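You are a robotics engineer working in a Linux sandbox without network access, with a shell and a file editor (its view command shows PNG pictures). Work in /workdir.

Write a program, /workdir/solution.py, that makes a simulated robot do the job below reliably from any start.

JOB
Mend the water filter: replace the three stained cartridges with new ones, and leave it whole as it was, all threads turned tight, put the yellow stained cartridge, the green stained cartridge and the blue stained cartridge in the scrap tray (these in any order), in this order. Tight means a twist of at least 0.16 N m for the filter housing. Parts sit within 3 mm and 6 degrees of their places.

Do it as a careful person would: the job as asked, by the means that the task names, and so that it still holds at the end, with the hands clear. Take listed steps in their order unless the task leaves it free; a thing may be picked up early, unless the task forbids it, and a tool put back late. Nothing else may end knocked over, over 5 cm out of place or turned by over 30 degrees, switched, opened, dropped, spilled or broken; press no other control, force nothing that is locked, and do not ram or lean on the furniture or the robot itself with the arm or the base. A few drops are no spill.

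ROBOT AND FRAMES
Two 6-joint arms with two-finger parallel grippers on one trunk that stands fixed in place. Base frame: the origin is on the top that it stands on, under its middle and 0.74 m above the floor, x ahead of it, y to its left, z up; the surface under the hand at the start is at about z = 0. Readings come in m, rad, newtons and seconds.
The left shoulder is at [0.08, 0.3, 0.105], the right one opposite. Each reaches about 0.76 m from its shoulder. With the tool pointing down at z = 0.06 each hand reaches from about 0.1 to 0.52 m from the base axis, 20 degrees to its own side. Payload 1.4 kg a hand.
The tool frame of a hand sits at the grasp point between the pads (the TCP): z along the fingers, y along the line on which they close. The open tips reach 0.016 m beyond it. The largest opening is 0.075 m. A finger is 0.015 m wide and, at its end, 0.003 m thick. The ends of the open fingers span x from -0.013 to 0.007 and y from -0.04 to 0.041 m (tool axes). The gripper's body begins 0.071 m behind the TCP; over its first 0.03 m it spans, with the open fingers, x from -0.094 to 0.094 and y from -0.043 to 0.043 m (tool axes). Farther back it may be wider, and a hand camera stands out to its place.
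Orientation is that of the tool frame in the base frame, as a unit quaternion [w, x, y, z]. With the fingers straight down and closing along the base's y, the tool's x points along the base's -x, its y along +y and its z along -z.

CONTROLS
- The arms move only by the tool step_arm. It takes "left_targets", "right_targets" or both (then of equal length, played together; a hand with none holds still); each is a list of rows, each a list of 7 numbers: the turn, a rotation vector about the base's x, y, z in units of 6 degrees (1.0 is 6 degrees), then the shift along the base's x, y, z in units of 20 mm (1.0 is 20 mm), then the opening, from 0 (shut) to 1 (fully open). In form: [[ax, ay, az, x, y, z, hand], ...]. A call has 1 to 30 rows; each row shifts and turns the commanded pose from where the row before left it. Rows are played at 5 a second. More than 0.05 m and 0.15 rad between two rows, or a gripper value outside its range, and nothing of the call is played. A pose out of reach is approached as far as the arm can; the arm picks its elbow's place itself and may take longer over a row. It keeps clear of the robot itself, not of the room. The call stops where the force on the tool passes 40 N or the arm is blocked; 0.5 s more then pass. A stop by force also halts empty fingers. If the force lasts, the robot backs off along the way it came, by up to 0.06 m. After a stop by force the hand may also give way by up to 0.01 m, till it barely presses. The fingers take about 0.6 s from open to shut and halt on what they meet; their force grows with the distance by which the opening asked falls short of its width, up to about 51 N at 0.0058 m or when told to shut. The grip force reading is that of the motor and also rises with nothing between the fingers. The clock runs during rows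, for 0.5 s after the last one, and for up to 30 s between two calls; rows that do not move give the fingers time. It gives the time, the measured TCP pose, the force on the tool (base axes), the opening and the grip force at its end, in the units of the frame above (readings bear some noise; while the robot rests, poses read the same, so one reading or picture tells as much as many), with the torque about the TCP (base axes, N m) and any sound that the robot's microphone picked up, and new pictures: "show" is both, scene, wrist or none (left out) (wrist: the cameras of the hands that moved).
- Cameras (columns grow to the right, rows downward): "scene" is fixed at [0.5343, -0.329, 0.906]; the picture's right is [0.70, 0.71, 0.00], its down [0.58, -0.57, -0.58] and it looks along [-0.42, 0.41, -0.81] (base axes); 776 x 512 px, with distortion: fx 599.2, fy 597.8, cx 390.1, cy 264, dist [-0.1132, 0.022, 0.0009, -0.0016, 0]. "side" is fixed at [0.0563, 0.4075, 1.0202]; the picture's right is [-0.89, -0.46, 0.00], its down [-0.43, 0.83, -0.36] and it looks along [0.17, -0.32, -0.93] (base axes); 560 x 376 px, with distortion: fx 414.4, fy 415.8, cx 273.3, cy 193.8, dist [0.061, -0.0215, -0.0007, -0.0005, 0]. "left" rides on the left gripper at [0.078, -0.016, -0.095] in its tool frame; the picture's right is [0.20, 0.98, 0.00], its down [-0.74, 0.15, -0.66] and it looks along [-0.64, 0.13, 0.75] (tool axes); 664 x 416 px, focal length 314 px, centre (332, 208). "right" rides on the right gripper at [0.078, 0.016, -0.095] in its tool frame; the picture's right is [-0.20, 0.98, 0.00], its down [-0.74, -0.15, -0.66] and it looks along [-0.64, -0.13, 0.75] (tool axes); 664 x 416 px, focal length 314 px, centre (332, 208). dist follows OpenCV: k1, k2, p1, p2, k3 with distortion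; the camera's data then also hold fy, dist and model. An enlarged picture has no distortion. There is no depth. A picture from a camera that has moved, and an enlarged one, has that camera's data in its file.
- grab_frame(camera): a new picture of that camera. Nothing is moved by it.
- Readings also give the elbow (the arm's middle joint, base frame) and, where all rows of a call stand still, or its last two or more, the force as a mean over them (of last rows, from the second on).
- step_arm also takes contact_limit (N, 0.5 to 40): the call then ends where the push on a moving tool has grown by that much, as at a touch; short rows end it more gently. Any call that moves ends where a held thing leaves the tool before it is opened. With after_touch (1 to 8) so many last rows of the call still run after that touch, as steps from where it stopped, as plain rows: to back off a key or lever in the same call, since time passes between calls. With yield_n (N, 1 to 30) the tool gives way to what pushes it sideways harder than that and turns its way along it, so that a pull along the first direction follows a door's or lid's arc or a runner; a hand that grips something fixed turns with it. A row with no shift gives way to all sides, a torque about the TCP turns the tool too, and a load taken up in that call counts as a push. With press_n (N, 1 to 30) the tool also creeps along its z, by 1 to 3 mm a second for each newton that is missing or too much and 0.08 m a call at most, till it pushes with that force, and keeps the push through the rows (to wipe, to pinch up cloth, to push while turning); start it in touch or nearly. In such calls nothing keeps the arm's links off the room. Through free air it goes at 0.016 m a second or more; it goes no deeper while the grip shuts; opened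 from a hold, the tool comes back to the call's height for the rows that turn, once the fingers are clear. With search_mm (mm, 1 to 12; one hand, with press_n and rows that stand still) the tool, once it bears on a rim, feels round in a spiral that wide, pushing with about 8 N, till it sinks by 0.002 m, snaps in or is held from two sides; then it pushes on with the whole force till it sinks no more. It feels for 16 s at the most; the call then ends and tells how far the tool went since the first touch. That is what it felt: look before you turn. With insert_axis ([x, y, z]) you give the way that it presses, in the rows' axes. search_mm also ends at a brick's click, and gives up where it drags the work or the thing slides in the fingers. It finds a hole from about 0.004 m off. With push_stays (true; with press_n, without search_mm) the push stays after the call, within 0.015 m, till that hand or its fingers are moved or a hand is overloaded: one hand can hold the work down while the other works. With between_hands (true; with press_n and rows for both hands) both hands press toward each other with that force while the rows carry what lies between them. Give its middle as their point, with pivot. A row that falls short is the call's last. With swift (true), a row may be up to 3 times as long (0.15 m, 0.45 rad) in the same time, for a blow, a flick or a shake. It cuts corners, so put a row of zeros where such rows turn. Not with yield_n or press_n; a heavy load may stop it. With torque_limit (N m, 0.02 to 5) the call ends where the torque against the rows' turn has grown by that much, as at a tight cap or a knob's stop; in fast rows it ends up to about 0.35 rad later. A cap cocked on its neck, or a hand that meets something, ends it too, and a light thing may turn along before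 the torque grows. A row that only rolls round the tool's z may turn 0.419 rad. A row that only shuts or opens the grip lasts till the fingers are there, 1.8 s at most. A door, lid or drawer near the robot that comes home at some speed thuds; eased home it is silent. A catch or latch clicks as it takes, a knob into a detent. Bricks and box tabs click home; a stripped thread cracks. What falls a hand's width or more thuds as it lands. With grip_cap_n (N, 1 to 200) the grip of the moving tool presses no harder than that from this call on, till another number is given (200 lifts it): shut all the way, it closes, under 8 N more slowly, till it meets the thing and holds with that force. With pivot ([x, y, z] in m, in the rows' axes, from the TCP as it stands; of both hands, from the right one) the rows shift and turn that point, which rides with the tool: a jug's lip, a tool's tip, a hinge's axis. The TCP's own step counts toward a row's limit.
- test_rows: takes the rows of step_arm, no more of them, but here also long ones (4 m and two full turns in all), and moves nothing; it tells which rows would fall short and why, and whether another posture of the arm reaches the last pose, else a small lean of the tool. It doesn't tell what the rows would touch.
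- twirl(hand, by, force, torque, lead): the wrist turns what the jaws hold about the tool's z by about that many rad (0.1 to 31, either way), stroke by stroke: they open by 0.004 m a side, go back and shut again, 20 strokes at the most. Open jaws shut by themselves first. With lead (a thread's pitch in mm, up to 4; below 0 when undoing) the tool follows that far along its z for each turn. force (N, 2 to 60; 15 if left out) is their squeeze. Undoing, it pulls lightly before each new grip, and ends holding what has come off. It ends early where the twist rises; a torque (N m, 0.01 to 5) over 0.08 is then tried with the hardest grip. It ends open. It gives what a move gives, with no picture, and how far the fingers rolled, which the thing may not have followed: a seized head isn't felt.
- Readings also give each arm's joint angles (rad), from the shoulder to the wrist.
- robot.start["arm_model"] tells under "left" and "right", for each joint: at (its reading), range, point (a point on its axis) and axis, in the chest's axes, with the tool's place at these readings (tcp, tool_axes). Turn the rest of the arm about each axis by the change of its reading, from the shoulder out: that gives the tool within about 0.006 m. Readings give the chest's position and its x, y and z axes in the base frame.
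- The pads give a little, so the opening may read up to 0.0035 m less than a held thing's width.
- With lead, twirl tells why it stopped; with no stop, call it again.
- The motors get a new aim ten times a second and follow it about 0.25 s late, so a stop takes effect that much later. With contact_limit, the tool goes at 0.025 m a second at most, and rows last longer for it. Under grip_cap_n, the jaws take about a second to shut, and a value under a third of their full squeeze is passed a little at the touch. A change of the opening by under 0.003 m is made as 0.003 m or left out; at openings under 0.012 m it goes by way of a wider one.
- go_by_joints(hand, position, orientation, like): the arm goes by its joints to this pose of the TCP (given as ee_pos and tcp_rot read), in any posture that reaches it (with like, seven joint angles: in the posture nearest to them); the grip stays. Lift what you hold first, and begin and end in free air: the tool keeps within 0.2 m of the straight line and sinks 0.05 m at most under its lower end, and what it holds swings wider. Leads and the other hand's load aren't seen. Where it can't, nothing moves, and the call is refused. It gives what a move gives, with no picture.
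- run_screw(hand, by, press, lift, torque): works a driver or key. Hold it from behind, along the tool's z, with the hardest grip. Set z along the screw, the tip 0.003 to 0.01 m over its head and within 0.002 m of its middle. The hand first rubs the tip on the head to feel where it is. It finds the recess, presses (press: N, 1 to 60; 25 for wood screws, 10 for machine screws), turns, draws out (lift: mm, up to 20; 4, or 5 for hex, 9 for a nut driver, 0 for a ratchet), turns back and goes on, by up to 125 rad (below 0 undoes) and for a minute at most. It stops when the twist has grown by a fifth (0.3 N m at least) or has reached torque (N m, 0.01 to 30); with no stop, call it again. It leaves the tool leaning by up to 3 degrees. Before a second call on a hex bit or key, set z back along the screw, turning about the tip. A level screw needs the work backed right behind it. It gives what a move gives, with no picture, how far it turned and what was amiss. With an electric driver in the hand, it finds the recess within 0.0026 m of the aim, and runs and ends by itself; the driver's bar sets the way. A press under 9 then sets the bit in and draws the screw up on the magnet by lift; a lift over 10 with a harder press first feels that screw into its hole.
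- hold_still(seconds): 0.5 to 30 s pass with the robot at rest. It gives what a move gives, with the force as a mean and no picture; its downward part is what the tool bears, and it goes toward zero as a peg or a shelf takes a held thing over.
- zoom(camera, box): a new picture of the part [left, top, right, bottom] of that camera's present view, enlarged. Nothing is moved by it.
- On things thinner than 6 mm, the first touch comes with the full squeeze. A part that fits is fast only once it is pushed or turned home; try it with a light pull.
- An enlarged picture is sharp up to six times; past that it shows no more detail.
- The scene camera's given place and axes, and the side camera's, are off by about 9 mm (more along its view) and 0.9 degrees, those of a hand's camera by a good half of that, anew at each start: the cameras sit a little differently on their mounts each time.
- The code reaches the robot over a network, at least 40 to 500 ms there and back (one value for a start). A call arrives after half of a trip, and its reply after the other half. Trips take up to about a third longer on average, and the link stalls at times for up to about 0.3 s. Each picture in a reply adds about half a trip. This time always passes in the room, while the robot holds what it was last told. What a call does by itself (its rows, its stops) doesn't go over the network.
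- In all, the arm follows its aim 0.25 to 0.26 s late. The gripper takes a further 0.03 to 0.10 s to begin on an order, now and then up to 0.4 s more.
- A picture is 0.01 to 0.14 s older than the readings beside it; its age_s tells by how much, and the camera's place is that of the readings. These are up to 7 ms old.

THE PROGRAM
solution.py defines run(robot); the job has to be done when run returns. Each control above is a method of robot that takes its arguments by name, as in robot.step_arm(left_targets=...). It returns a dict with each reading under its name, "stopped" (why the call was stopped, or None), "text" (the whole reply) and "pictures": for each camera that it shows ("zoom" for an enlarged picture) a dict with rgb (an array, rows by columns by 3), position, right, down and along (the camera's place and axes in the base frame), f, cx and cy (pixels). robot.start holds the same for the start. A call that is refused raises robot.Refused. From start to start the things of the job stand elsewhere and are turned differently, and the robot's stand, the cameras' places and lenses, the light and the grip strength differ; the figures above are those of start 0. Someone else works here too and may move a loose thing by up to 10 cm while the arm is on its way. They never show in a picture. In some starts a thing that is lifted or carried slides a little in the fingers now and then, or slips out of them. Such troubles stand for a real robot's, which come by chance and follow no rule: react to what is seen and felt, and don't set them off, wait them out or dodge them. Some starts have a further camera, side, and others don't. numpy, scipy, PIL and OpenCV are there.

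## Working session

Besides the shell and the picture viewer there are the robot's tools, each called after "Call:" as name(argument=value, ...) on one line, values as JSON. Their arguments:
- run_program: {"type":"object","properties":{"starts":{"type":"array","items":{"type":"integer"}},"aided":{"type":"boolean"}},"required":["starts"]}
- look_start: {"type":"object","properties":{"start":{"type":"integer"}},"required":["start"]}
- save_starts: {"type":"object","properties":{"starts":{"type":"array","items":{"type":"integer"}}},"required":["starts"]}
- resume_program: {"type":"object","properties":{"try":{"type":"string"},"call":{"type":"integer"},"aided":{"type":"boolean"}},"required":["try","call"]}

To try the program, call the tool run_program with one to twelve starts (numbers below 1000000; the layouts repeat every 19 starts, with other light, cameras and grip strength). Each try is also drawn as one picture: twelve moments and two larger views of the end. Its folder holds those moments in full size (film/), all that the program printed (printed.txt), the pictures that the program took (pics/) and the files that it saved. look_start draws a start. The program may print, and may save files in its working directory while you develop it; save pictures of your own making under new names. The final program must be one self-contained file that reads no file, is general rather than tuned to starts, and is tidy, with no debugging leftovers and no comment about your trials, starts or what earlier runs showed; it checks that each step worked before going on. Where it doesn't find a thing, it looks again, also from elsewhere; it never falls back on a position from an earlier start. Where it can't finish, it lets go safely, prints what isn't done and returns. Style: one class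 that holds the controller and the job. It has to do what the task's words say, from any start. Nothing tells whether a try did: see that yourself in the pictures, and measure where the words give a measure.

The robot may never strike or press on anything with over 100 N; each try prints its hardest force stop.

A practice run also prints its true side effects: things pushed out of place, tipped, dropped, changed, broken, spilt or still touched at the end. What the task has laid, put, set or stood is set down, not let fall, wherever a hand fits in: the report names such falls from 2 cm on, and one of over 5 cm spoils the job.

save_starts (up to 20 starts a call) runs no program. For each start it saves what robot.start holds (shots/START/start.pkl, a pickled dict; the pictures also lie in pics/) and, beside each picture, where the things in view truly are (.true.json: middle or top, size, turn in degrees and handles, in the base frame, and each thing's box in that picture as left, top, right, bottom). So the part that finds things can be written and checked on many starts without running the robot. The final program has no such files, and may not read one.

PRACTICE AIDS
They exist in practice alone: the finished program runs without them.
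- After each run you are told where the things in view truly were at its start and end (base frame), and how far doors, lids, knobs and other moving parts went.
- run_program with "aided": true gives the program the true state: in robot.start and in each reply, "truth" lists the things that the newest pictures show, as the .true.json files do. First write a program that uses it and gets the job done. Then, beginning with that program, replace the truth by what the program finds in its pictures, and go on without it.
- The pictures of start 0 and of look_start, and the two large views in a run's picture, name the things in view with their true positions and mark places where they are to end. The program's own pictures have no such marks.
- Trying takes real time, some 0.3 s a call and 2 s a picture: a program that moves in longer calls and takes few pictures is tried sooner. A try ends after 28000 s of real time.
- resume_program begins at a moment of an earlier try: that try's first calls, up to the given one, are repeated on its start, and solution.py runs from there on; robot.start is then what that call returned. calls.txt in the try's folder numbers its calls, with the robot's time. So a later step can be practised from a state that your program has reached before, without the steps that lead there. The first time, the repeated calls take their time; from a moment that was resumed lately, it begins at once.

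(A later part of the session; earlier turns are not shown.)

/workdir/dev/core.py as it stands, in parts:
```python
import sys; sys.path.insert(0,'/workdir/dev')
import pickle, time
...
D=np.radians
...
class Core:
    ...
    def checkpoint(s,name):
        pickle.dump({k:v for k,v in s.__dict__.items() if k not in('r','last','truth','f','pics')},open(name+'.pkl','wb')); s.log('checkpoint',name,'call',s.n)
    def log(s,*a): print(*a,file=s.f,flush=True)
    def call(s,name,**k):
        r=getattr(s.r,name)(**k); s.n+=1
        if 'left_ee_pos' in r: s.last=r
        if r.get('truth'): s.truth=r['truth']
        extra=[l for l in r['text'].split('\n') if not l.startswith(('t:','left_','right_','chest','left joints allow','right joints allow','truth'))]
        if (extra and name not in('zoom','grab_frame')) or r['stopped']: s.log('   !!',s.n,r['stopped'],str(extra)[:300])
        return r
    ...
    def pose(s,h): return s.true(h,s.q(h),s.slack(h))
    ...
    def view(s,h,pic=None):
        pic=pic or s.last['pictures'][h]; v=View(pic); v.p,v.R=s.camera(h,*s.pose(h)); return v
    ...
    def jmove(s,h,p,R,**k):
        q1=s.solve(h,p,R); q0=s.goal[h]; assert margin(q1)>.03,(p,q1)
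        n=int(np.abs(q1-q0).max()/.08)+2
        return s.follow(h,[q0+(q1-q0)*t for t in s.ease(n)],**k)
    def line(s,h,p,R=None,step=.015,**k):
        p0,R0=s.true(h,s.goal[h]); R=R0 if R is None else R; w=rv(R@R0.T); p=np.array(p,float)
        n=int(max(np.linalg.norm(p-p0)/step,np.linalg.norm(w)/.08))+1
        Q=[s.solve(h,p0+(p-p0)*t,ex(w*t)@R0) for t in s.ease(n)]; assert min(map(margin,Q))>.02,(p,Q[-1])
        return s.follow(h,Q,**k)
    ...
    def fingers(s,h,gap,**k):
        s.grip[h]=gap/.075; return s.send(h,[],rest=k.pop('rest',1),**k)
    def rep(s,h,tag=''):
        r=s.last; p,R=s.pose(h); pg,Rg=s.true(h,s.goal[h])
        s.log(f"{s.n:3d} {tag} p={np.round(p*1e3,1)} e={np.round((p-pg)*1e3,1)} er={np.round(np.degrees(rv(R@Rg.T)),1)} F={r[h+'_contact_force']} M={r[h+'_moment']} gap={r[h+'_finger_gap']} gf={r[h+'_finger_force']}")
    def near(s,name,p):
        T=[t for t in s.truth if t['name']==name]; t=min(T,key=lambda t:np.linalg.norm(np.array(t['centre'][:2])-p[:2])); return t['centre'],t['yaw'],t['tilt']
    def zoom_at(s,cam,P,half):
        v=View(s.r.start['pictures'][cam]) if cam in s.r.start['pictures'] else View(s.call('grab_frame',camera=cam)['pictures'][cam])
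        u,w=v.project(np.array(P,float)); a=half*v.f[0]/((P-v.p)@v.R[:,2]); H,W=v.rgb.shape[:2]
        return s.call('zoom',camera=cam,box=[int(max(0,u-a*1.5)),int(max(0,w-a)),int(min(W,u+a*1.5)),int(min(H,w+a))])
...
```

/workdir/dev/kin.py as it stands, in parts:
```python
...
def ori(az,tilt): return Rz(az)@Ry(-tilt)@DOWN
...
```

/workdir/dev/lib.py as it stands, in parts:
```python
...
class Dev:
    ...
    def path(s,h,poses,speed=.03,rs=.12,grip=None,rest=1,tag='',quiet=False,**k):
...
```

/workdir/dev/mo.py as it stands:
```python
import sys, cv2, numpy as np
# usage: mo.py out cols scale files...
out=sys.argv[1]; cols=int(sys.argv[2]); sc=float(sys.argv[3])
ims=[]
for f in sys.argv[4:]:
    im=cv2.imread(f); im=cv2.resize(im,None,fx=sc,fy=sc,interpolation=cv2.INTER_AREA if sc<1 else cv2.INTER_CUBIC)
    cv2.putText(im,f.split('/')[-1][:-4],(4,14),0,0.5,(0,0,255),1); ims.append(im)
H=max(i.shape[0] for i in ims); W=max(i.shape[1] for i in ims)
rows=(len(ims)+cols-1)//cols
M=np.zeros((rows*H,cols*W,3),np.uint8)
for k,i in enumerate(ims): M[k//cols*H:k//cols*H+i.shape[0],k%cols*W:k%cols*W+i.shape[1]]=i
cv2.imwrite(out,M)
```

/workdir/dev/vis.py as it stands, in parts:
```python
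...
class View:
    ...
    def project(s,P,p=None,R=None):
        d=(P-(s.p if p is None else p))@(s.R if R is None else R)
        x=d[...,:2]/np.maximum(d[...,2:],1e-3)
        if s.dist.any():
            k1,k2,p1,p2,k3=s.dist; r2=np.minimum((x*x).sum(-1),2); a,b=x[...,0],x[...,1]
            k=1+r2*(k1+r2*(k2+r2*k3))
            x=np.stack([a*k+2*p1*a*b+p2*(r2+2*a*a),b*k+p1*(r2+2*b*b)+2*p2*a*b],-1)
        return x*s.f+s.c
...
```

Call:
resume_program(try="005_start12", call=49, aided=true)

```text
start 12: the program ran to its end; ended at 171 s after 75 calls; force stops 0; side effects: none; picture: runs/007_start12/film.png
truly, at the start (base frame, m): filter cartridge middle [0.144, -0.183, 0.048], turned -75.0 degrees; filter cartridge middle [0.237, 0.015, 0.048], turned 72.0 degrees; filter cartridge middle [0.161, 0.008, 0.048], turned 129.0 degrees; filter housing middle [0.345, 0.137, 0.093], turned -90.0 degrees; filter housing middle [0.345, 0.042, 0.093], turned -90.0 degrees; filter housing middle [0.345, -0.053, 0.093], turned -90.0 degrees; stained cartridge middle [0.345, 0.137, 0.082], turned -90.0 degrees; stained cartridge middle [0.345, 0.042, 0.082], turned -90.0 degrees; stained cartridge middle [0.345, -0.053, 0.082], turned -90.0 degrees; filter scrap top [0.295, 0.315, 0.004], turned -90.0 degrees; leaflet middle [0.546, 0.262, 0.133], turned -89.0 degrees; scrap tray middle [0.295, 0.315, 0.02], turned -90.0 degrees; filter base middle [0.345, 0.015, 0.085], turned -90.0 degrees; limiter ring middle [0.205, -0.535, 0.005], turned -90.0 degrees; swivel spout middle [0.345, -0.613, 0.052], turned 0.0 degrees; spout rest middle [0.345, -0.613, 0.023], turned 0.0 degrees
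truly, at the end (base frame, m): filter cartridge middle [0.144, -0.183, 0.048], turned -75.0 degrees; filter cartridge middle [0.237, 0.015, 0.048], turned 72.0 degrees; filter cartridge middle [0.161, 0.008, 0.048], turned 129.0 degrees; filter housing middle [0.345, 0.137, 0.093], turned -90.0 degrees; filter housing middle [0.345, 0.042, 0.096], turned -94.0 degrees; filter housing middle [0.345, -0.053, 0.093], turned -90.0 degrees; stained cartridge middle [0.345, 0.137, 0.082], turned -90.0 degrees; stained cartridge middle [0.345, 0.042, 0.082], turned -90.0 degrees; stained cartridge middle [0.345, -0.053, 0.082], turned -90.0 degrees; filter scrap top [0.295, 0.315, 0.004], turned -90.0 degrees; filter base middle [0.345, 0.015, 0.085], turned -90.0 degrees; leaflet middle [0.546, 0.262, 0.133], turned -89.0 degrees; scrap tray middle [0.295, 0.315, 0.02], turned -90.0 degrees; limiter ring middle [0.205, -0.535, 0.005], turned -90.0 degrees; swivel spout middle [0.345, -0.613, 0.052], turned 0.0 degrees; spout rest middle [0.345, -0.613, 0.023], turned 0.0 degrees
```

```bash
cd /workdir && cat runs/007_start12/log.txt | cut -c1-220; ls runs/007_start12/pics | grep png | tr '\n' ' '
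```

```text
 52 down p=[344.1  41.2 136.7] e=[-1.  -0.7 -2.4] er=[ 0.3  0.9 -0. ] F=[3.6, -3.2, 2.5] M=[0.1, 0.05, 0.06] gap=0.0749 gf=0.1
      housing ([0.345, 0.042, 0.093], -90.0, 0) base ([0.345, 0.015, 0.085], -90.0, 0) cart ([0.345, 0.042, 0.082], -90.0, 0)
 54 grip p=[344.8  41.5 136.7] e=[-0.3 -0.5 -2.4] er=[0.3 0.7 0. ] F=[4.2, -3.2, 3.1] M=[0.1, 0.13, 0.03] gap=0.0573 gf=15.0
      housing ([0.345, 0.042, 0.093], -90.0, 0) base ([0.345, 0.015, 0.085], -90.0, 0) cart ([0.345, 0.042, 0.082], -90.0, 0)
 56 az-60 p=[344.6  41.2 136.7] e=[-0.5 -0.8 -2.3] er=[ 0.1  0.5 -1.5] F=[5.3, -2.3, 2.3] M=[-0.07, 0.24, -0.32] gap=0.0573 gf=14.3
      housing ([0.345, 0.042, 0.094], -81.0, 0) base ([0.345, 0.015, 0.085], -90.0, 0) cart ([0.345, 0.042, 0.082], -90.0, 0)
 58 az-50 p=[344.5  41.2 137. ] e=[-0.6 -0.8 -2.1] er=[-0.1  0.5 -1.3] F=[4.7, -1.3, 2.5] M=[-0.06, 0.17, -0.2] gap=0.0573 gf=14.1
      housing ([0.345, 0.042, 0.094], -71.0, 0) base ([0.345, 0.015, 0.085], -90.0, 0) cart ([0.345, 0.042, 0.082], -90.0, 0)
 60 az-25 p=[343.8  40.9 137.6] e=[-1.3 -1.1 -1.5] er=[-0.4 -0.1 -0.6] F=[-2.8, 4.8, 0.1] M=[-0.08, -0.01, -0.14] gap=0.0573 gf=14.7
      housing ([0.345, 0.042, 0.094], -45.0, 0) base ([0.345, 0.015, 0.085], -90.0, 0) cart ([0.345, 0.042, 0.082], -90.0, 0)
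 62 az0 p=[343.5  40.4 137.8] e=[-1.6 -1.5 -1.3] er=[-0.2  0.1 -0.8] F=[-4.0, 5.1, -0.7] M=[-0.16, -0.07, -0.11] gap=0.0573 gf=14.5
      housing ([0.345, 0.042, 0.094], -21.0, 0) base ([0.345, 0.015, 0.085], -90.0, 0) cart ([0.345, 0.042, 0.082], -90.0, 0)
 64 az20 p=[343.3  40.3 138. ] e=[-1.7 -1.6 -1. ] er=[-0.3  0.5 -0.7] F=[-2.6, 4.7, -0.4] M=[-0.03, 0.08, -0.09] gap=0.0573 gf=14.7
      housing ([0.345, 0.042, 0.094], -1.0, 0) base ([0.345, 0.015, 0.085], -90.0, 0) cart ([0.345, 0.042, 0.082], -90.0, 0)
 66 open p=[344.6  42.  140. ] e=[-0.5  0.   1. ] er=[ 0.1 -0.  -0.1] F=[-2.3, 4.5, -2.2] M=[-0.05, 0.01, -0.1] gap=0.0749 gf=0.2
      housing ([0.345, 0.042, 0.094], -1.0, 0) base ([0.345, 0.015, 0.085], -90.0, 0) cart ([0.345, 0.042, 0.082], -90.0, 0)
 70 back p=[344.4  41.5 139.6] e=[-0.6 -0.5  0.5] er=[0.1 0.1 0.1] F=[-6.1, 2.2, -3.8] M=[0.0, -0.1, 0.06] gap=0.0749 gf=0.1
      housing ([0.345, 0.042, 0.094], -1.0, 0) base ([0.345, 0.015, 0.085], -90.0, 0) cart ([0.345, 0.042, 0.082], -90.0, 0)
 72 grip p=[344.6  41.6 139.6] e=[-0.5 -0.3  0.5] er=[0.1 0.1 0. ] F=[-3.6, 1.2, -0.4] M=[0.05, -0.2, 0.07] gap=0.0573 gf=14.8
      housing ([0.345, 0.042, 0.094], -1.0, 0) base ([0.345, 0.015, 0.085], -90.0, 0) cart ([0.345, 0.042, 0.082], -90.0, 0)
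 74 az-60 p=[344.1  41.2 139.2] e=[-1.  -0.7  0.2] er=[ 0.   0.2 -1. ] F=[3.2, -1.7, 4.1] M=[0.02, -0.16, -0.15] gap=0.0573 gf=14.2
      housing ([0.345, 0.042, 0.094], 9.0, 0) base ([0.345, 0.015, 0.085], -90.0, 0) cart ([0.345, 0.042, 0.082], -90.0, 0)
 76 az-50 p=[343.6  41.  139.3] e=[-1.5 -1.   0.3] er=[ 0.2  0.4 -0.7] F=[5.0, -1.3, 3.2] M=[-0.06, 0.07, -0.1] gap=0.0573 gf=13.9
      housing ([0.345, 0.042, 0.094], 19.0, 0) base ([0.345, 0.015, 0.085], -90.0, 0) cart ([0.345, 0.042, 0.082], -90.0, 0)
 78 az-25 p=[343.3  40.8 140.2] e=[-1.8 -1.1  1.2] er=[-0.1 -0.1 -0.9] F=[-3.5, 3.4, 0.8] M=[0.04, -0.02, -0.12] gap=0.0573 gf=13.6
      housing ([0.345, 0.042, 0.095], 44.0, 0) base ([0.345, 0.015, 0.085], -90.0, 0) cart ([0.345, 0.042, 0.082], -90.0, 0)
 80 az0 p=[343.   40.2 140.4] e=[-2.1 -1.7  1.3] er=[-0.1 -0.1 -1.1] F=[-3.0, 5.0, 0.7] M=[0.04, -0.04, -0.13] gap=0.0573 gf=14.4
      housing ([0.345, 0.042, 0.095], 69.0, 0) base ([0.345, 0.015, 0.085], -90.0, 0) cart ([0.345, 0.042, 0.082], -90.0, 0)
 82 az20 p=[342.7  39.6 140.4] e=[-2.4 -2.3  1.3] er=[-0.   0.  -1.1] F=[-3.5, 6.1, -0.2] M=[0.04, 0.0, -0.11] gap=0.0573 gf=14.6
      housing ([0.345, 0.042, 0.095], 89.0, 0) base ([0.345, 0.015, 0.085], -90.0, 0) cart ([0.345, 0.042, 0.082], -90.0, 0)
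 84 open p=[343.   39.9 140.6] e=[-2.1 -2.   1.5] er=[ 0.  -0.1 -0.4] F=[-3.4, 5.0, -2.4] M=[-0.06, 0.01, -0.03] gap=0.0749 gf=0.0
      housing ([0.345, 0.042, 0.095], 89.0, 0) base ([0.345, 0.015, 0.085], -90.0, 0) cart ([0.345, 0.042, 0.082], -90.0, 0)
 88 back p=[344.4  41.8 138.9] e=[-0.7 -0.1 -0.1] er=[ 0.1 -0.1  0.3] F=[-5.0, 2.7, -2.1] M=[-0.03, -0.11, 0.07] gap=0.0749 gf=0.0
      housing ([0.345, 0.042, 0.095], 89.0, 0) base ([0.345, 0.015, 0.085], -90.0, 0) cart ([0.345, 0.042, 0.082], -90.0, 0)
 90 grip p=[344.4  41.8 138.9] e=[-0.6 -0.1 -0.1] er=[ 0.  -0.1  0.1] F=[-4.0, 1.1, 0.8] M=[-0.04, -0.15, 0.09] gap=0.0573 gf=14.9
      housing ([0.345, 0.042, 0.095], 89.0, 0) base ([0.345, 0.015, 0.085], -90.0, 0) cart ([0.345, 0.042, 0.082], -90.0, 0)
 92 az-60 p=[344.   41.4 138.3] e=[-1.1 -0.6 -0.7] er=[ 0.5  0.3 -1.1] F=[4.0, -2.3, 3.6] M=[0.1, 0.01, -0.08] gap=0.0573 gf=14.9
      housing ([0.345, 0.042, 0.095], 98.0, 0) base ([0.345, 0.015, 0.085], -90.0, 0) cart ([0.345, 0.042, 0.082], -90.0, 0)
 94 az-50 p=[343.8  41.3 138.4] e=[-1.3 -0.6 -0.6] er=[ 0.3  0.4 -1. ] F=[2.9, -2.3, 3.9] M=[0.13, 0.02, -0.11] gap=0.0573 gf=15.0
      housing ([0.345, 0.042, 0.095], 108.0, 0) base ([0.345, 0.015, 0.085], -90.0, 0) cart ([0.345, 0.042, 0.082], -90.0, 0)
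 96 az-25 p=[343.2  41.  139.4] e=[-1.9 -0.9  0.3] er=[ 0.  -0.  -1.2] F=[-3.8, 4.0, -0.4] M=[0.02, 0.0, -0.12] gap=0.0573 gf=15.0
      housing ([0.345, 0.042, 0.095], 133.0, 0) base ([0.345, 0.015, 0.085], -90.0, 0) cart ([0.345, 0.042, 0.082], -90.0, 0)
 98 az0 p=[343.   40.5 139.6] e=[-2.1 -1.4  0.6] er=[-0.  -0.  -1.6] F=[-3.1, 3.2, 0.1] M=[0.17, -0.02, -0.13] gap=0.0573 gf=14.7
      housing ([0.345, 0.042, 0.095], 157.0, 0) base ([0.345, 0.015, 0.085], -90.0, 0) cart ([0.345, 0.042, 0.082], -90.0, 0)
100 az20 p=[342.7  40.  139.8] e=[-2.4 -1.9  0.8] er=[-0.   0.2 -1.6] F=[-2.2, 3.4, -0.1] M=[0.25, 0.14, -0.12] gap=0.0573 gf=15.0
      housing ([0.345, 0.042, 0.096], 177.0, 0) base ([0.345, 0.015, 0.085], -90.0, 0) cart ([0.345, 0.042, 0.082], -90.0, 0)
102 open p=[342.8  40.8 139.5] e=[-2.2 -1.1  0.5] er=[ 0.  -0.  -0.7] F=[-2.6, 5.1, -3.0] M=[-0.07, 0.0, -0.07] gap=0.0749 gf=0.0
      housing ([0.345, 0.042, 0.096], 177.0, 0) base ([0.345, 0.015, 0.085], -90.0, 0) cart ([0.345, 0.042, 0.082], -90.0, 0)
106 back p=[344.6  40.4 138.5] e=[-0.5 -1.5 -0.6] er=[-0.1  0.1  0.3] F=[-4.1, 1.9, -2.0] M=[-0.01, -0.08, 0.03] gap=0.0749 gf=0.1
      housing ([0.345, 0.042, 0.096], 177.0, 0) base ([0.345, 0.015, 0.085], -90.0, 0) cart ([0.345, 0.042, 0.082], -90.0, 0)
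108 grip p=[344.8  40.5 138.5] e=[-0.3 -1.4 -0.6] er=[-0.  -0.1 -0. ] F=[-2.7, 0.3, 0.5] M=[0.02, -0.07, 0.05] gap=0.0573 gf=14.7
      housing ([0.345, 0.042, 0.096], 177.0, 0) base ([0.345, 0.015, 0.085], -90.0, 0) cart ([0.345, 0.042, 0.082], -90.0, 0)
110 az-60 p=[344.6  40.  138.2] e=[-0.5 -2.  -0.9] er=[ 0.5  0.3 -1.3] F=[4.0, -2.5, 3.6] M=[0.06, 0.03, -0.14] gap=0.0573 gf=14.3
      housing ([0.345, 0.042, 0.096], -174.0, 0) base ([0.345, 0.015, 0.085], -90.0, 0) cart ([0.345, 0.042, 0.082], -90.0, 0)
112 az-50 p=[344.8  40.  138.1] e=[-0.3 -2.  -0.9] er=[ 0.2  0.3 -1.1] F=[3.3, -2.4, 3.3] M=[0.07, 0.0, -0.09] gap=0.0573 gf=14.6
      housing ([0.345, 0.042, 0.096], -164.0, 0) base ([0.345, 0.015, 0.085], -90.0, 0) cart ([0.345, 0.042, 0.082], -90.0, 0)
114 az-25 p=[344.7  40.6 138.7] e=[-0.3 -1.3 -0.3] er=[-0.  -0.1 -1.2] F=[-3.0, 3.5, 0.3] M=[0.1, -0.06, -0.13] gap=0.0573 gf=14.4
      housing ([0.345, 0.042, 0.096], -139.0, 0) base ([0.345, 0.015, 0.085], -90.0, 0) cart ([0.345, 0.042, 0.082], -90.0, 0)
116 az0 p=[344.4  40.4 139.4] e=[-0.7 -1.5  0.4] er=[-0.  -0.1 -1. ] F=[-3.5, 4.1, -0.6] M=[0.05, 0.02, -0.1] gap=0.0573 gf=14.8
      housing ([0.345, 0.042, 0.096], -114.0, 0) base ([0.345, 0.015, 0.085], -90.0, 0) cart ([0.345, 0.042, 0.082], -90.0, 0)
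118 az20 p=[344.3  40.6 139.2] e=[-0.8 -1.3  0.2] er=[-0.   0.2 -1.4] F=[-3.6, 4.4, -0.3] M=[0.07, -0.02, -0.13] gap=0.0573 gf=14.7
      housing ([0.345, 0.042, 0.096], -94.0, 0) base ([0.345, 0.015, 0.085], -90.0, 0) cart ([0.345, 0.042, 0.082], -90.0, 0)
120 open p=[344.9  41.1 139.6] e=[-0.2 -0.8  0.6] er=[-0.  -0.  -0.4] F=[-3.4, 5.9, -3.0] M=[-0.06, -0.02, -0.05] gap=0.0749 gf=0.0
      housing ([0.345, 0.042, 0.096], -94.0, 0) base ([0.345, 0.015, 0.085], -90.0, 0) cart ([0.345, 0.042, 0.082], -90.0, 0)
124 back p=[345.8  41.7 138.7] e=[ 0.7 -0.3 -0.3] er=[-0.1 -0.1  0.1] F=[-3.7, 2.4, -1.4] M=[0.0, -0.08, 0.06] gap=0.0749 gf=0.0
      housing ([0.345, 0.042, 0.096], -94.0, 0) base ([0.345, 0.015, 0.085], -90.0, 0) cart ([0.345, 0.042, 0.082], -90.0, 0)
checkpoint p1 call 124
064_left.png 067_scene.png 068_left.png 069_scene.png 071_scene.png 073_scene.png 075_scene.png 077_scene.png 079_scene.png 081_scene.png 082_scene.png 083_zoom.png 085_scene.png 086_left.png 087_scene.png 089_scene.png 091_scene.png 093_scene.png 095_scene.png 097_scene.png 099_scene.png 100_scene.png 101_zoom.png 103_scene.png 104_left.png 105_scene.png 107_scene.png 109_scene.png 111_scene.png 113_scene.png 115_scene.png 117_scene.png 118_scene.png 119_zoom.png 121_scene.png 122_left.png 123_scene.png 125_scene.png 127_scene.png 129_scene.png 131_scene.png 133_scene.png 135_scene.png 136_scene.png 137_zoom.png 139_scene.png 
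```

```bash
cd /workdir && python3 dev/mo.py dev/m0.png 2 0.8 runs/007_start12/pics/{122_left,137_zoom}.png && cat > solution.py <<'EOF'
import sys; sys.path.insert(0,'/workdir/dev')
from core import *
def run(robot):
    s=Core(robot,pickle.load(open('/workdir/runs/007_start12/p1.pkl','rb'))); h='left'; S=s.S
    c=S[1]*[1,1,0]; z=.141; T=D(30)
    def tr(tag):
        s.call('grab_frame',camera='side'); s.rep(h,tag)
        s.log('      housing',s.near('filter housing',c),'base',s.near('filter base',c),'cart',s.near('stained cartridge',c))
    for k in range(8):
        s.fingers(h,.055,rest=3)
        s.line(h,c+[0,0,z+.001],ori(D(20),T)); tr(f'az')
        s.line(h,c+[0,0,z+.009],step=.003,rest=2); tr('pull')
        if s.near('filter housing',c)[0][2]>.093+.003*(1+(k+1)/4)+.003: break
        s.line(h,c+[0,0,z],step=.003)
        s.fingers(h,.075,rest=2); z+=.0007
        s.line(h,c+[0,0,z],ori(D(-70),T))
    s.zoom_at('scene',S[1]+[0,0,.06],.1)
    s.z=z; s.checkpoint('p2')
EOF
```

```text
(no output)
```

Call:
resume_program(try="007_start12", call=124, aided=true)

```text
start 12: the program ran to its end; ended at 245 s after 38 calls; force stops 0; side effects: filter housing2 is still touched; picture: runs/008_start12/film.png
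truly, at the start (base frame, m): filter cartridge middle [0.144, -0.183, 0.048], turned -75.0 degrees; filter cartridge middle [0.237, 0.015, 0.048], turned 72.0 degrees; filter cartridge middle [0.161, 0.008, 0.048], turned 129.0 degrees; filter housing middle [0.345, 0.137, 0.093], turned -90.0 degrees; filter housing middle [0.345, 0.042, 0.093], turned -90.0 degrees; filter housing middle [0.345, -0.053, 0.093], turned -90.0 degrees; stained cartridge middle [0.345, 0.137, 0.082], turned -90.0 degrees; stained cartridge middle [0.345, 0.042, 0.082], turned -90.0 degrees; stained cartridge middle [0.345, -0.053, 0.082], turned -90.0 degrees; filter scrap top [0.295, 0.315, 0.004], turned -90.0 degrees; leaflet middle [0.546, 0.262, 0.133], turned -89.0 degrees; scrap tray middle [0.295, 0.315, 0.02], turned -90.0 degrees; filter base middle [0.345, 0.015, 0.085], turned -90.0 degrees; limiter ring middle [0.205, -0.535, 0.005], turned -90.0 degrees; swivel spout middle [0.345, -0.613, 0.052], turned 0.0 degrees; spout rest middle [0.345, -0.613, 0.023], turned 0.0 degrees
truly, at the end (base frame, m): filter cartridge middle [0.144, -0.183, 0.048], turned -75.0 degrees; filter cartridge middle [0.237, 0.015, 0.048], turned 72.0 degrees; filter cartridge middle [0.161, 0.008, 0.048], turned 129.0 degrees; filter housing middle [0.345, 0.137, 0.093], turned -90.0 degrees; filter housing middle [0.346, 0.045, 0.106], turned -4.0 degrees; filter housing middle [0.345, -0.053, 0.093], turned -90.0 degrees; stained cartridge middle [0.345, 0.137, 0.082], turned -90.0 degrees; stained cartridge middle [0.345, 0.042, 0.082], turned -90.0 degrees; stained cartridge middle [0.345, -0.053, 0.082], turned -90.0 degrees; filter scrap top [0.295, 0.315, 0.004], turned -90.0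 degrees; filter base middle [0.345, 0.015, 0.085], turned -90.0 degrees; leaflet middle [0.546, 0.262, 0.133], turned -89.0 degrees; scrap tray middle [0.295, 0.315, 0.02], turned -90.0 degrees; limiter ring middle [0.205, -0.535, 0.005], turned -90.0 degrees; swivel spout middle [0.345, -0.613, 0.052], turned 0.0 degrees; spout rest middle [0.345, -0.613, 0.023], turned 0.0 degrees
```

View /workdir/dev/m0.png

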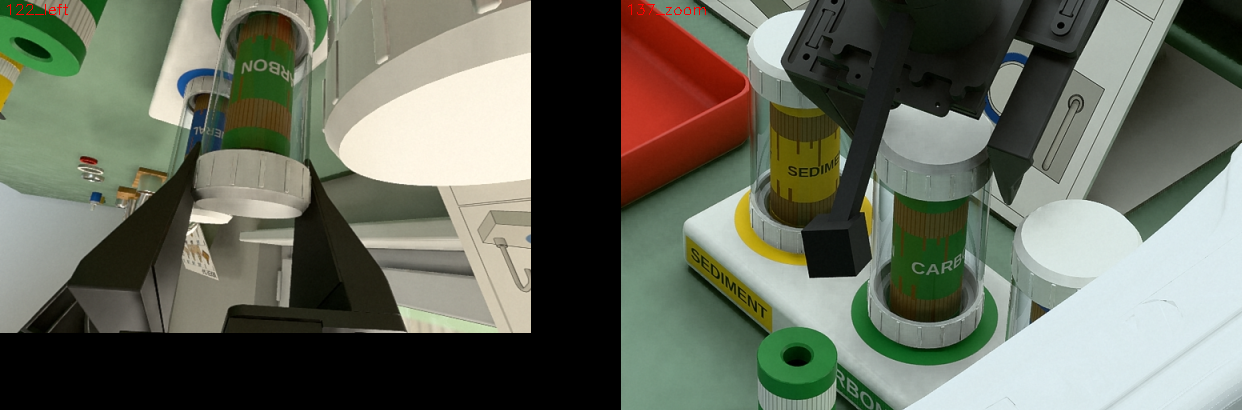

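```bash
cd /workdir && cat runs/008_start12/log.txt | cut -c1-220; ls runs/008_start12/pics | grep png | tr '\n' ' '
```

```text
127 az p=[344.2  40.9 140. ] e=[-0.9 -1.  -2.1] er=[-0.3  0.8 -0.7] F=[-2.4, 4.0, -2.0] M=[-0.01, 0.07, -0.06] gap=0.057 gf=15.2
      housing ([0.345, 0.042, 0.097], -4.0, 0) base ([0.345, 0.015, 0.085], -90.0, 0) cart ([0.345, 0.042, 0.082], -90.0, 0)
129 pull p=[344.2  40.9 139.6] e=[ -0.9  -1.  -10.5] er=[0.1 1.3 0.3] F=[-3.7, 6.1, -4.6] M=[-0.37, -0.11, -0.08] gap=0.057 gf=14.3
      housing ([0.345, 0.042, 0.097], -3.0, 0) base ([0.345, 0.015, 0.085], -90.0, 0) cart ([0.345, 0.042, 0.082], -90.0, 0)
135 az p=[343.2  40.3 141.8] e=[-1.9 -1.6 -1. ] er=[-0.3  0.9 -1.1] F=[-3.3, 4.8, -0.4] M=[0.07, 0.07, -0.09] gap=0.057 gf=14.5
      housing ([0.345, 0.042, 0.098], 85.0, 0) base ([0.345, 0.015, 0.085], -90.0, 0) cart ([0.345, 0.042, 0.082], -90.0, 0)
137 pull p=[343.1  40.4 141.3] e=[-2.  -1.5 -9.5] er=[0.1 1.5 0.1] F=[-4.5, 7.2, -5.2] M=[-0.5, -0.12, -0.08] gap=0.057 gf=14.1
      housing ([0.345, 0.042, 0.098], 86.0, 0) base ([0.345, 0.015, 0.085], -90.0, 0) cart ([0.345, 0.042, 0.082], -90.0, 0)
143 az p=[343.1  40.5 143. ] e=[-2.  -1.4 -0.4] er=[-0.2  0.8 -1. ] F=[-3.1, 3.9, 0.0] M=[0.1, 0.13, -0.08] gap=0.057 gf=14.7
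      housing ([0.345, 0.042, 0.099], 175.0, 0) base ([0.345, 0.015, 0.085], -90.0, 0) cart ([0.345, 0.042, 0.082], -90.0, 0)
145 pull p=[343.2  40.6 143.2] e=[-1.9 -1.3 -8.3] er=[-0.1  1.   0.1] F=[-4.7, 6.4, -4.3] M=[-0.41, -0.12, -0.11] gap=0.057 gf=14.6
      housing ([0.345, 0.042, 0.099], 176.0, 0) base ([0.345, 0.015, 0.085], -90.0, 0) cart ([0.345, 0.042, 0.082], -90.0, 0)
151 az p=[343.4  40.5 143.3] e=[-1.7 -1.4 -0.9] er=[-0.6  0.9 -0.8] F=[-2.9, 3.8, 0.9] M=[0.0, 0.08, -0.11] gap=0.057 gf=14.2
      housing ([0.345, 0.042, 0.099], -95.0, 0) base ([0.345, 0.015, 0.085], -90.0, 0) cart ([0.345, 0.042, 0.082], -90.0, 0)
153 pull p=[343.4  40.3 142.9] e=[-1.7 -1.6 -9.3] er=[-0.   1.6  0.3] F=[-4.4, 6.0, -3.9] M=[-0.44, -0.12, -0.06] gap=0.057 gf=14.4
      housing ([0.345, 0.042, 0.099], -94.0, 0) base ([0.345, 0.015, 0.085], -90.0, 0) cart ([0.345, 0.042, 0.082], -90.0, 0)
159 az p=[344.6  41.1 143.9] e=[-0.5 -0.8 -1. ] er=[-0.3  0.6 -0.3] F=[-3.3, 5.6, -0.4] M=[-0.1, 0.0, -0.05] gap=0.057 gf=14.2
      housing ([0.346, 0.042, 0.1], -4.0, 0) base ([0.345, 0.015, 0.085], -90.0, 0) cart ([0.345, 0.042, 0.082], -90.0, 0)
161 pull p=[344.7  42.7 150.3] e=[-0.4  0.8 -2.6] er=[ 0.4  0.6 -0.1] F=[-1.8, 4.6, -3.5] M=[-0.06, 0.0, -0.09] gap=0.057 gf=14.5
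      housing ([0.346, 0.045, 0.106], -4.0, 1) base ([0.345, 0.015, 0.085], -90.0, 0) cart ([0.345, 0.042, 0.082], -90.0, 0)
checkpoint p2 call 162
151_scene.png 154_side.png 156_side.png 164_side.png 166_side.png 173_side.png 175_side.png 182_side.png 184_side.png 191_side.png 193_side.png 194_zoom.png 
```

```bash
cd /workdir && cat > solution.py <<'EOF'
import sys; sys.path.insert(0,'/workdir/dev')
from core import *
def run(robot):
    s=Core(robot,pickle.load(open('/workdir/runs/008_start12/p2.pkl','rb'))); h='left'; S=s.S
    c=S[1]*[1,1,0]; T=D(30)
    def tr(tag):
        s.call('grab_frame',camera='side'); s.rep(h,tag)
        p=s.pose(h)[0]
        s.log('      housing',s.near('filter housing',p),'base',s.near('filter base',c),'cart',s.near('stained cartridge',p))
    s.line(h,c+[0,0,.17],step=.005); tr('up')
    s.line(h,c+[0,0,.19],ori(D(-35),T),show='wrist'); tr('turn')
    s.line(h,c+[0,0,.255],step=.008,show='wrist'); tr('lift')
    park=np.array([.23,.16,0])
    s.line(h,park+[0,0,.25]); tr('over')
    s.line(h,park+[0,0,.125],show='wrist'); tr('low')
    s.line(h,park+[0,0,.100],step=.003,rest=2); tr('down')
    s.fingers(h,.075,rest=2); tr('open')
    s.line(h,park+[0,0,.20]); tr('away')
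    s.zoom_at('scene',S[1]+[0,0,.03],.07)
    s.line(h,c+[0,0,.20],ori(D(-25),D(20)))
    s.line(h,c+[0,0,.15],show='wrist'); tr('above cart')
    s.line(h,c+[0,0,.117],step=.006,show='wrist'); tr('at cart')
    s.checkpoint('p3')
    s.fingers(h,.033,rest=3,show='wrist'); tr('grip')
    for z in (.122,.127,.132,.14,.15,.17):
        s.line(h,c+[0,0,z],step=.003); tr('pull')
    s.line(h,c+[0,0,.24],show='wrist'); tr('lifted')
    s.checkpoint('p4')
    s.line(h,[.22,.26,.24],show='wrist'); tr('aside')
    s.zoom_at('scene',S[1]+[0,0,.01],.05); s.zoom_at('side',S[1]+[0,0,.01],.07); s.zoom_at('scene',park+[0,0,.05],.08)
    s.checkpoint('p5')
EOF
```

```text
(no output)
```

Call:
resume_program(try="008_start12", call=162, aided=true)

```text
start 12: the program crashed; ended at 287 s after 37 calls; force stops 0; side effects: filter green spent is still touched; picture: runs/009_start12/film.png
truly, at the start (base frame, m): filter cartridge middle [0.144, -0.183, 0.048], turned -75.0 degrees; filter cartridge middle [0.237, 0.015, 0.048], turned 72.0 degrees; filter cartridge middle [0.161, 0.008, 0.048], turned 129.0 degrees; filter housing middle [0.345, 0.137, 0.093], turned -90.0 degrees; filter housing middle [0.345, 0.042, 0.093], turned -90.0 degrees; filter housing middle [0.345, -0.053, 0.093], turned -90.0 degrees; stained cartridge middle [0.345, 0.137, 0.082], turned -90.0 degrees; stained cartridge middle [0.345, 0.042, 0.082], turned -90.0 degrees; stained cartridge middle [0.345, -0.053, 0.082], turned -90.0 degrees; filter scrap top [0.295, 0.315, 0.004], turned -90.0 degrees; leaflet middle [0.546, 0.262, 0.133], turned -89.0 degrees; scrap tray middle [0.295, 0.315, 0.02], turned -90.0 degrees; filter base middle [0.345, 0.015, 0.085],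 turned -90.0 degrees; limiter ring middle [0.205, -0.535, 0.005], turned -90.0 degrees; swivel spout middle [0.345, -0.613, 0.052], turned 0.0 degrees; spout rest middle [0.345, -0.613, 0.023], turned 0.0 degrees
truly, at the end (base frame, m): filter cartridge middle [0.144, -0.183, 0.048], turned -75.0 degrees; filter cartridge middle [0.237, 0.015, 0.048], turned 72.0 degrees; filter cartridge middle [0.161, 0.008, 0.048], turned 129.0 degrees; filter housing middle [0.345, 0.137, 0.093], turned -90.0 degrees; filter housing middle [0.23, 0.165, 0.059], turned -59.0 degrees; filter housing middle [0.345, -0.053, 0.093], turned -90.0 degrees; stained cartridge middle [0.345, 0.137, 0.082], turned -90.0 degrees; stained cartridge middle [0.343, 0.045, 0.138], turned -86.0 degrees; stained cartridge middle [0.345, -0.053, 0.082], turned -90.0 degrees; filter scrap top [0.295, 0.315, 0.004], turned -90.0 degrees; filter base middle [0.345, 0.015, 0.085], turned -90.0 degrees; leaflet middle [0.546, 0.262, 0.133], turned -89.0 degrees; limiter ring middle [0.205, -0.535, 0.005], turned -90.0 degrees; scrap tray middle [0.295, 0.315, 0.02], turned -90.0 degrees; swivel spout middle [0.345, -0.613, 0.052], turned 0.0 degrees; spout rest middle [0.345, -0.613, 0.023], turned 0.0 degrees
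Traceback (most recent call last):
  File "solution.py", line 27, in run
    s.line(h,c+[0,0,.24],show='wrist'); tr('lifted')
    ~~~~~~^^^^^^^^^^^^^^^^^^^^^^^^^^^^
  File "/workdir/dev/core.py", line 106, in line
    Q=[s.solve(h,p0+(p-p0)*t,ex(w*t)@R0) for t in s.ease(n)]; assert min(map(margin,Q))>.02,(p,Q[-1])
                                                                     ^^^^^^^^^^^^^^^^^^^^^^
AssertionError: (array([0.345, 0.042, 0.24 ]), array([0.7113, 0.5001, 0.7051, 1.6559, 1.6684, 0.3226]))
```

```bash
cd /workdir && cat runs/009_start12/log.txt | cut -c1-220; ls runs/009_start12/pics | grep png | grep -v side | tr '\n' ' '
```

```text
164 up p=[344.7  43.  167.8] e=[-0.4  1.1 -2.2] er=[ 0.2  0.4 -0. ] F=[-3.8, 5.7, -4.8] M=[-0.08, 0.0, -0.04] gap=0.057 gf=14.6
      housing ([0.346, 0.045, 0.124], -4.0, 1) base ([0.345, 0.015, 0.085], -90.0, 0) cart ([0.345, 0.042, 0.082], -90.0, 0)
166 turn p=[344.2  41.3 181.9] e=[-0.8 -0.6 -8.2] er=[1.2 1.3 0.2] F=[-0.8, -0.8, -2.1] M=[0.06, 0.01, 0.08] gap=0.057 gf=14.8
      housing ([0.345, 0.042, 0.139], -59.0, 2) base ([0.345, 0.015, 0.085], -90.0, 0) cart ([0.345, 0.042, 0.082], -90.0, 0)
168 lift p=[345.4  44.6 253.5] e=[ 0.3  2.7 -1.6] er=[0.2 0.2 0.3] F=[-4.6, 2.9, -6.6] M=[0.0, -0.06, 0.06] gap=0.057 gf=14.3
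      housing ([0.346, 0.043, 0.21], -59.0, 1) base ([0.345, 0.015, 0.085], -90.0, 0) cart ([0.345, 0.042, 0.082], -90.0, 0)
170 over p=[231.3 160.6 248.2] e=[ 1.3  0.6 -1.9] er=[0.3 0.2 0.3] F=[1.0, -2.7, 3.0] M=[-0.03, -0.07, 0.07] gap=0.057 gf=14.3
      housing ([0.232, 0.16, 0.205], -59.0, 0) base ([0.345, 0.015, 0.085], -90.0, 0) cart ([0.345, 0.137, 0.082], -90.0, 0)
172 low p=[229.6 162.8 121.5] e=[-0.5  2.9 -3.6] er=[0.5 0.9 0.3] F=[1.3, -3.5, 1.9] M=[0.08, 0.05, 0.07] gap=0.057 gf=14.6
      housing ([0.231, 0.164, 0.078], -59.0, 1) base ([0.345, 0.015, 0.085], -90.0, 0) cart ([0.345, 0.137, 0.082], -90.0, 0)
174 down p=[228.7 162.4 103.3] e=[-1.4  2.5  3.3] er=[-0.   0.1  0.1] F=[1.5, -1.1, 4.8] M=[0.05, 0.12, 0.04] gap=0.057 gf=14.7
      housing ([0.23, 0.164, 0.059], -59.0, 0) base ([0.345, 0.015, 0.085], -90.0, 0) cart ([0.345, 0.137, 0.082], -90.0, 0)
176 open p=[230.4 160.7 103.4] e=[0.3 0.8 3.3] er=[-0.4 -0.4  0. ] F=[-0.3, -0.7, 1.9] M=[0.05, 0.06, 0.02] gap=0.0749 gf=0.0
      housing ([0.23, 0.165, 0.059], -59.0, 0) base ([0.345, 0.015, 0.085], -90.0, 0) cart ([0.345, 0.137, 0.082], -90.0, 0)
178 away p=[233.6 162.  197. ] e=[ 3.5  2.1 -3. ] er=[0.1 0.  0.3] F=[-3.1, 0.2, -3.1] M=[-0.05, -0.11, 0.07] gap=0.0749 gf=0.0
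      housing ([0.23, 0.165, 0.059], -59.0, 0) base ([0.345, 0.015, 0.085], -90.0, 0) cart ([0.345, 0.137, 0.082], -90.0, 0)
183 above cart p=[348.   42.8 143.2] e=[ 2.9  0.9 -6.9] er=[ 1.   1.1 -0.1] F=[4.5, -3.3, 3.0] M=[0.02, 0.09, -0.05] gap=0.0749 gf=0.0
      housing ([0.345, 0.137, 0.093], -90.0, 0) base ([0.345, 0.015, 0.085], -90.0, 0) cart ([0.345, 0.042, 0.082], -90.0, 0)
185 at cart p=[347.5  42.7 111.7] e=[ 2.4  0.8 -5.3] er=[ 0.9  0.9 -0.1] F=[5.6, -3.8, 1.8] M=[0.03, 0.11, -0.09] gap=0.0749 gf=0.1
      housing ([0.345, 0.137, 0.093], -90.0, 0) base ([0.345, 0.015, 0.085], -90.0, 0) cart ([0.345, 0.042, 0.082], -90.0, 0)
checkpoint p3 call 185
187 grip p=[348.1  40.7 111.9] e=[ 3.1 -1.3 -5.1] er=[0.2 0.4 0.2] F=[4.7, -3.7, 1.2] M=[0.0, 0.05, -0.05] gap=0.0355 gf=21.6
      housing ([0.345, -0.053, 0.093], -90.0, 0) base ([0.345, 0.015, 0.085], -90.0, 0) cart ([0.346, 0.043, 0.082], -86.0, 1)
189 pull p=[348.2  40.7 113.6] e=[ 3.1 -1.2 -8.4] er=[0.3 0.4 0.2] F=[-0.8, 1.3, -4.0] M=[-0.07, -0.03, -0.05] gap=0.0355 gf=21.6
      housing ([0.345, -0.053, 0.093], -90.0, 0) base ([0.345, 0.015, 0.085], -90.0, 0) cart ([0.346, 0.043, 0.085], -86.0, 1)
191 pull p=[347.8  40.6 119. ] e=[ 2.7 -1.4 -8. ] er=[0.4 0.4 0.2] F=[0.0, 1.7, -3.8] M=[-0.04, -0.02, -0.08] gap=0.0355 gf=21.3
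      housing ([0.345, -0.053, 0.093], -90.0, 0) base ([0.345, 0.015, 0.085], -90.0, 0) cart ([0.346, 0.043, 0.091], -86.0, 1)
193 pull p=[347.7  40.7 123.4] e=[ 2.6 -1.3 -8.7] er=[0.4 0.4 0.2] F=[-0.9, 1.1, -4.0] M=[-0.11, -0.08, -0.08] gap=0.0355 gf=21.4
      housing ([0.345, -0.053, 0.093], -90.0, 0) base ([0.345, 0.015, 0.085], -90.0, 0) cart ([0.346, 0.042, 0.095], -86.0, 1)
195 pull p=[345.6  42.2 133.4] e=[ 0.5  0.3 -6.7] er=[0.8 0.8 0.2] F=[-2.8, 2.6, -3.7] M=[-0.06, -0.01, -0.05] gap=0.0355 gf=21.1
      housing ([0.345, 0.137, 0.093], -90.0, 0) base ([0.345, 0.015, 0.085], -90.0, 0) cart ([0.343, 0.045, 0.105], -86.0, 2)
197 pull p=[344.9  42.8 145.1] e=[-0.2  0.9 -4.9] er=[0.7 0.6 0.2] F=[-3.9, 4.3, -4.6] M=[-0.07, 0.0, -0.05] gap=0.0355 gf=21.3
      housing ([0.345, 0.137, 0.093], -90.0, 0) base ([0.345, 0.015, 0.085], -90.0, 0) cart ([0.343, 0.045, 0.115], -86.0, 2)
199 pull p=[344.9  42.9 168.4] e=[-0.2  1.  -1.6] er=[0.4 0.3 0.2] F=[-4.0, 4.1, -6.2] M=[-0.07, 0.0, -0.03] gap=0.0355 gf=21.5
      housing ([0.345, 0.137, 0.093], -90.0, 0) base ([0.345, 0.015, 0.085], -90.0, 0) cart ([0.343, 0.045, 0.138], -86.0, 1)
196_zoom.png 199_left.png 202_left.png 206_left.png 215_scene.png 216_zoom.png 218_left.png 220_left.png 222_left.png 
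```

```bash
cd /workdir && python3 dev/mo.py dev/m0.png 2 1 runs/009_start12/pics/{202_left,216_zoom,218_left,222_left}.png && cat > solution.py <<'EOF'
import sys; sys.path.insert(0,'/workdir/dev')
from core import *
def run(robot):
    s=Core(robot,pickle.load(open('/workdir/runs/009_start12/p3.pkl','rb'))); h='left'; S=s.S
    c=S[1]*[1,1,0]; T=D(30); park=np.array([.23,.165,0])
    def tr(tag):
        s.call('grab_frame',camera='side'); s.rep(h,tag)
        p=s.pose(h)[0]
        s.log('      cart',s.near('stained cartridge',p))
    s.fingers(h,.033,rest=3); 
    s.line(h,c+[0,0,.17],step=.006)
    s.line(h,c+[0,0,.24],ori(D(-25),D(30)),show='wrist'); tr('lifted')
    s.line(h,[.26,.3,.24],ori(0,D(30)),show='wrist'); tr('aside')
    s.zoom_at('scene',S[1]+[0,0,.01],.05); s.zoom_at('side',S[1]+[0,0,.01],.07); s.zoom_at('scene',park+[0,0,.05],.08)
    s.checkpoint('p5')
    h='right'
    for p,az,t in (([.27,-.04,.20],40,20),([.30,.0,.2],40,15)):
        s.jmove(h,np.array(p),ori(D(az),D(t)),rest=2,show='wrist')
        v=s.view(h); u=v.project(S[1]+[0,0,.01]); s.log(u)
        s.call('zoom',camera=h,box=[int(max(0,u[0]-96)),int(max(0,u[1]-60)),int(max(0,u[0]-96))+192,int(max(0,u[1]-60))+120])
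EOF
```

```text
(no output)
```

Call:
resume_program(try="009_start12", call=185, aided=true)

```text
start 12: the program crashed; ended at 291 s after 13 calls; force stops 0; side effects: filter green spent is still touched; picture: runs/010_start12/film.png
truly, at the start (base frame, m): filter cartridge middle [0.144, -0.183, 0.048], turned -75.0 degrees; filter cartridge middle [0.237, 0.015, 0.048], turned 72.0 degrees; filter cartridge middle [0.161, 0.008, 0.048], turned 129.0 degrees; filter housing middle [0.345, 0.137, 0.093], turned -90.0 degrees; filter housing middle [0.345, 0.042, 0.093], turned -90.0 degrees; filter housing middle [0.345, -0.053, 0.093], turned -90.0 degrees; stained cartridge middle [0.345, 0.137, 0.082], turned -90.0 degrees; stained cartridge middle [0.345, 0.042, 0.082], turned -90.0 degrees; stained cartridge middle [0.345, -0.053, 0.082], turned -90.0 degrees; filter scrap top [0.295, 0.315, 0.004], turned -90.0 degrees; leaflet middle [0.546, 0.262, 0.133], turned -89.0 degrees; scrap tray middle [0.295, 0.315, 0.02], turned -90.0 degrees; filter base middle [0.345, 0.015, 0.085], turned -90.0 degrees; limiter ring middle [0.205, -0.535, 0.005], turned -90.0 degrees; swivel spout middle [0.345, -0.613, 0.052], turned 0.0 degrees; spout rest middle [0.345, -0.613, 0.023], turned 0.0 degrees
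truly, at the end (base frame, m): filter cartridge middle [0.144, -0.183, 0.048], turned -75.0 degrees; filter cartridge middle [0.237, 0.015, 0.048], turned 72.0 degrees; filter cartridge middle [0.161, 0.008, 0.048], turned 129.0 degrees; filter housing middle [0.345, 0.137, 0.093], turned -90.0 degrees; filter housing middle [0.23, 0.165, 0.059], turned -59.0 degrees; filter housing middle [0.345, -0.053, 0.093], turned -90.0 degrees; stained cartridge middle [0.345, 0.137, 0.082], turned -90.0 degrees; stained cartridge middle [0.264, 0.301, 0.209], turned -62.0 degrees; stained cartridge middle [0.345, -0.053, 0.082], turned -90.0 degrees; filter scrap top [0.295, 0.315, 0.004], turned -90.0 degrees; filter base middle [0.345, 0.015, 0.085], turned -90.0 degrees; scrap tray middle [0.295, 0.315, 0.02], turned -90.0 degrees; leaflet middle [0.546, 0.262, 0.133], turned -89.0 degrees
Traceback (most recent call last):
  File "solution.py", line 18, in run
    s.jmove(h,np.array(p),ori(D(az),D(t)),rest=2,show='wrist')
    ~~~~~~~^^^^^^^^^^^^^^^^^^^^^^^^^^^^^^^^^^^^^^^^^^^^^^^^^^^
  File "/workdir/dev/core.py", line 100, in jmove
    q1=s.solve(h,p,R); q0=s.goal[h]; assert margin(q1)>.03,(p,q1)
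                                            ^^^^^^^^^^^^^^
AssertionError: (array([0.3, 0. , 0.2]), array([0.8545, 0.4885, 0.9006, 1.5579, 1.5789, 0.1569]))
```

View /workdir/dev/m0.png

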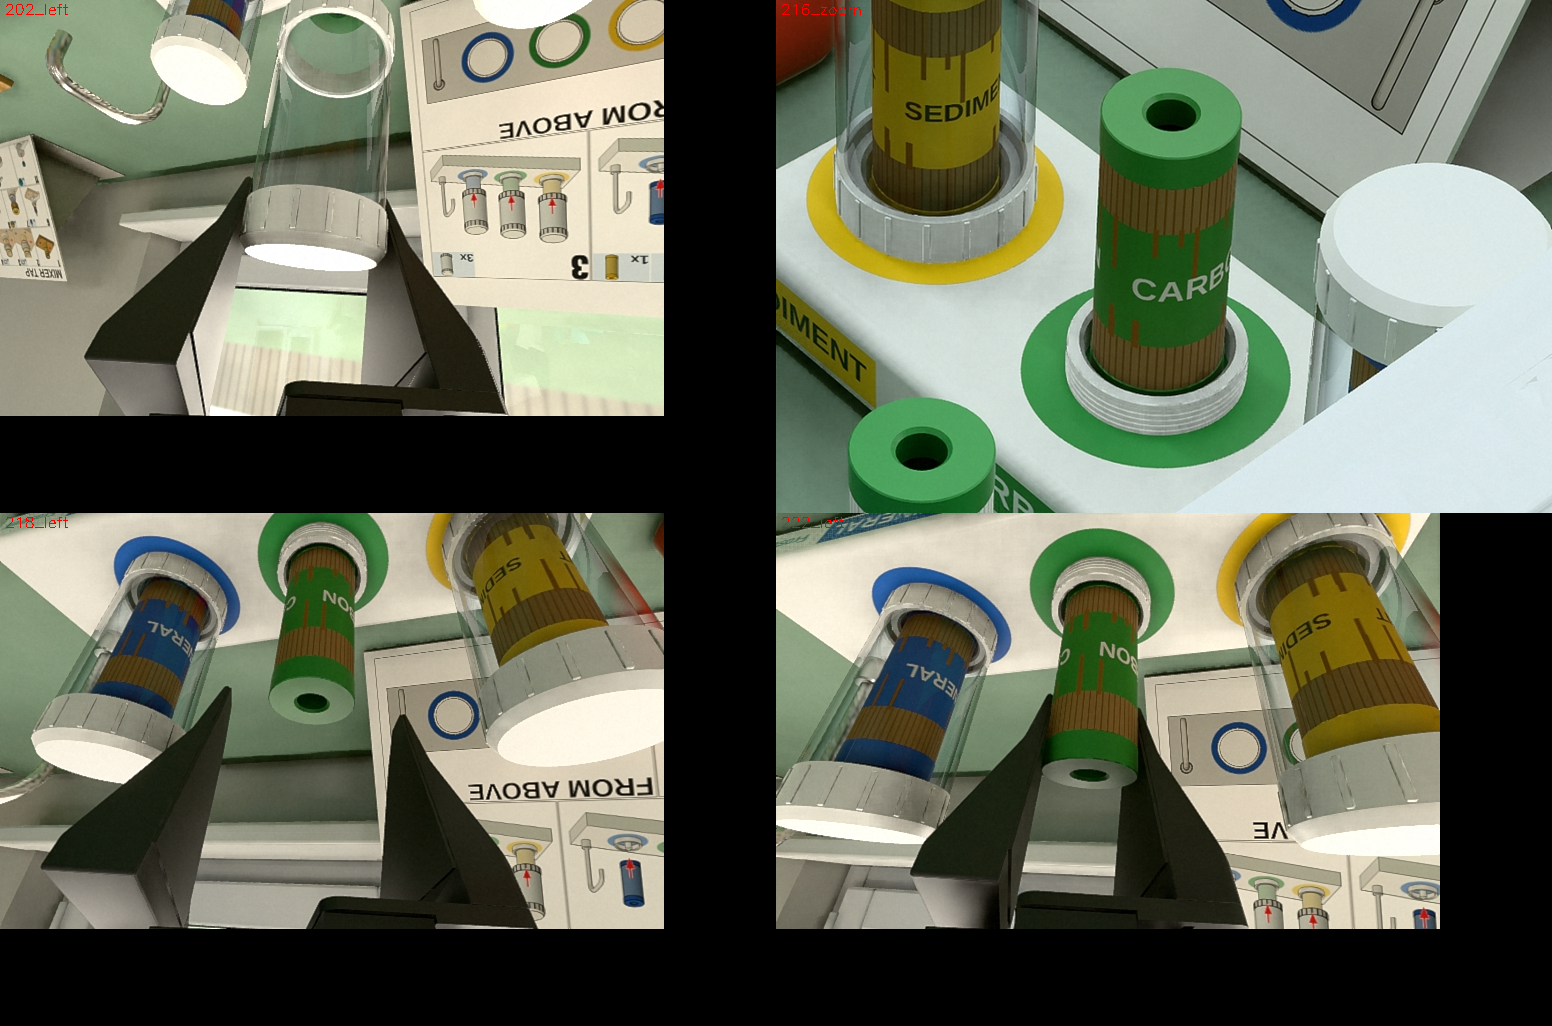

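```bash
cd /workdir && cat runs/010_start12/log.txt | cut -c1-220; ls runs/010_start12/pics | grep png | tr '\n' ' '
```

```text
189 lifted p=[347.8  43.1 231.9] e=[ 2.8  1.1 -8.2] er=[1.  1.3 0.2] F=[0.8, 0.6, -4.1] M=[-0.04, -0.01, -0.07] gap=0.0355 gf=21.3
      cart ([0.35, 0.042, 0.203], -86.0, 7)
191 aside p=[261.5 300.4 238.2] e=[ 1.4  0.4 -1.8] er=[-0.   0.6 -0.1] F=[2.8, -1.5, 3.1] M=[0.03, -0.04, 0.06] gap=0.0355 gf=21.2
      cart ([0.264, 0.3, 0.21], -62.0, 9)
checkpoint p5 call 196
[356.6975 115.4588]
223_side.png 226_left.png 227_side.png 228_left.png 229_side.png 230_scene.png 231_zoom.png 232_zoom.png 233_scene.png 234_zoom.png 235_right.png 236_zoom.png 
```

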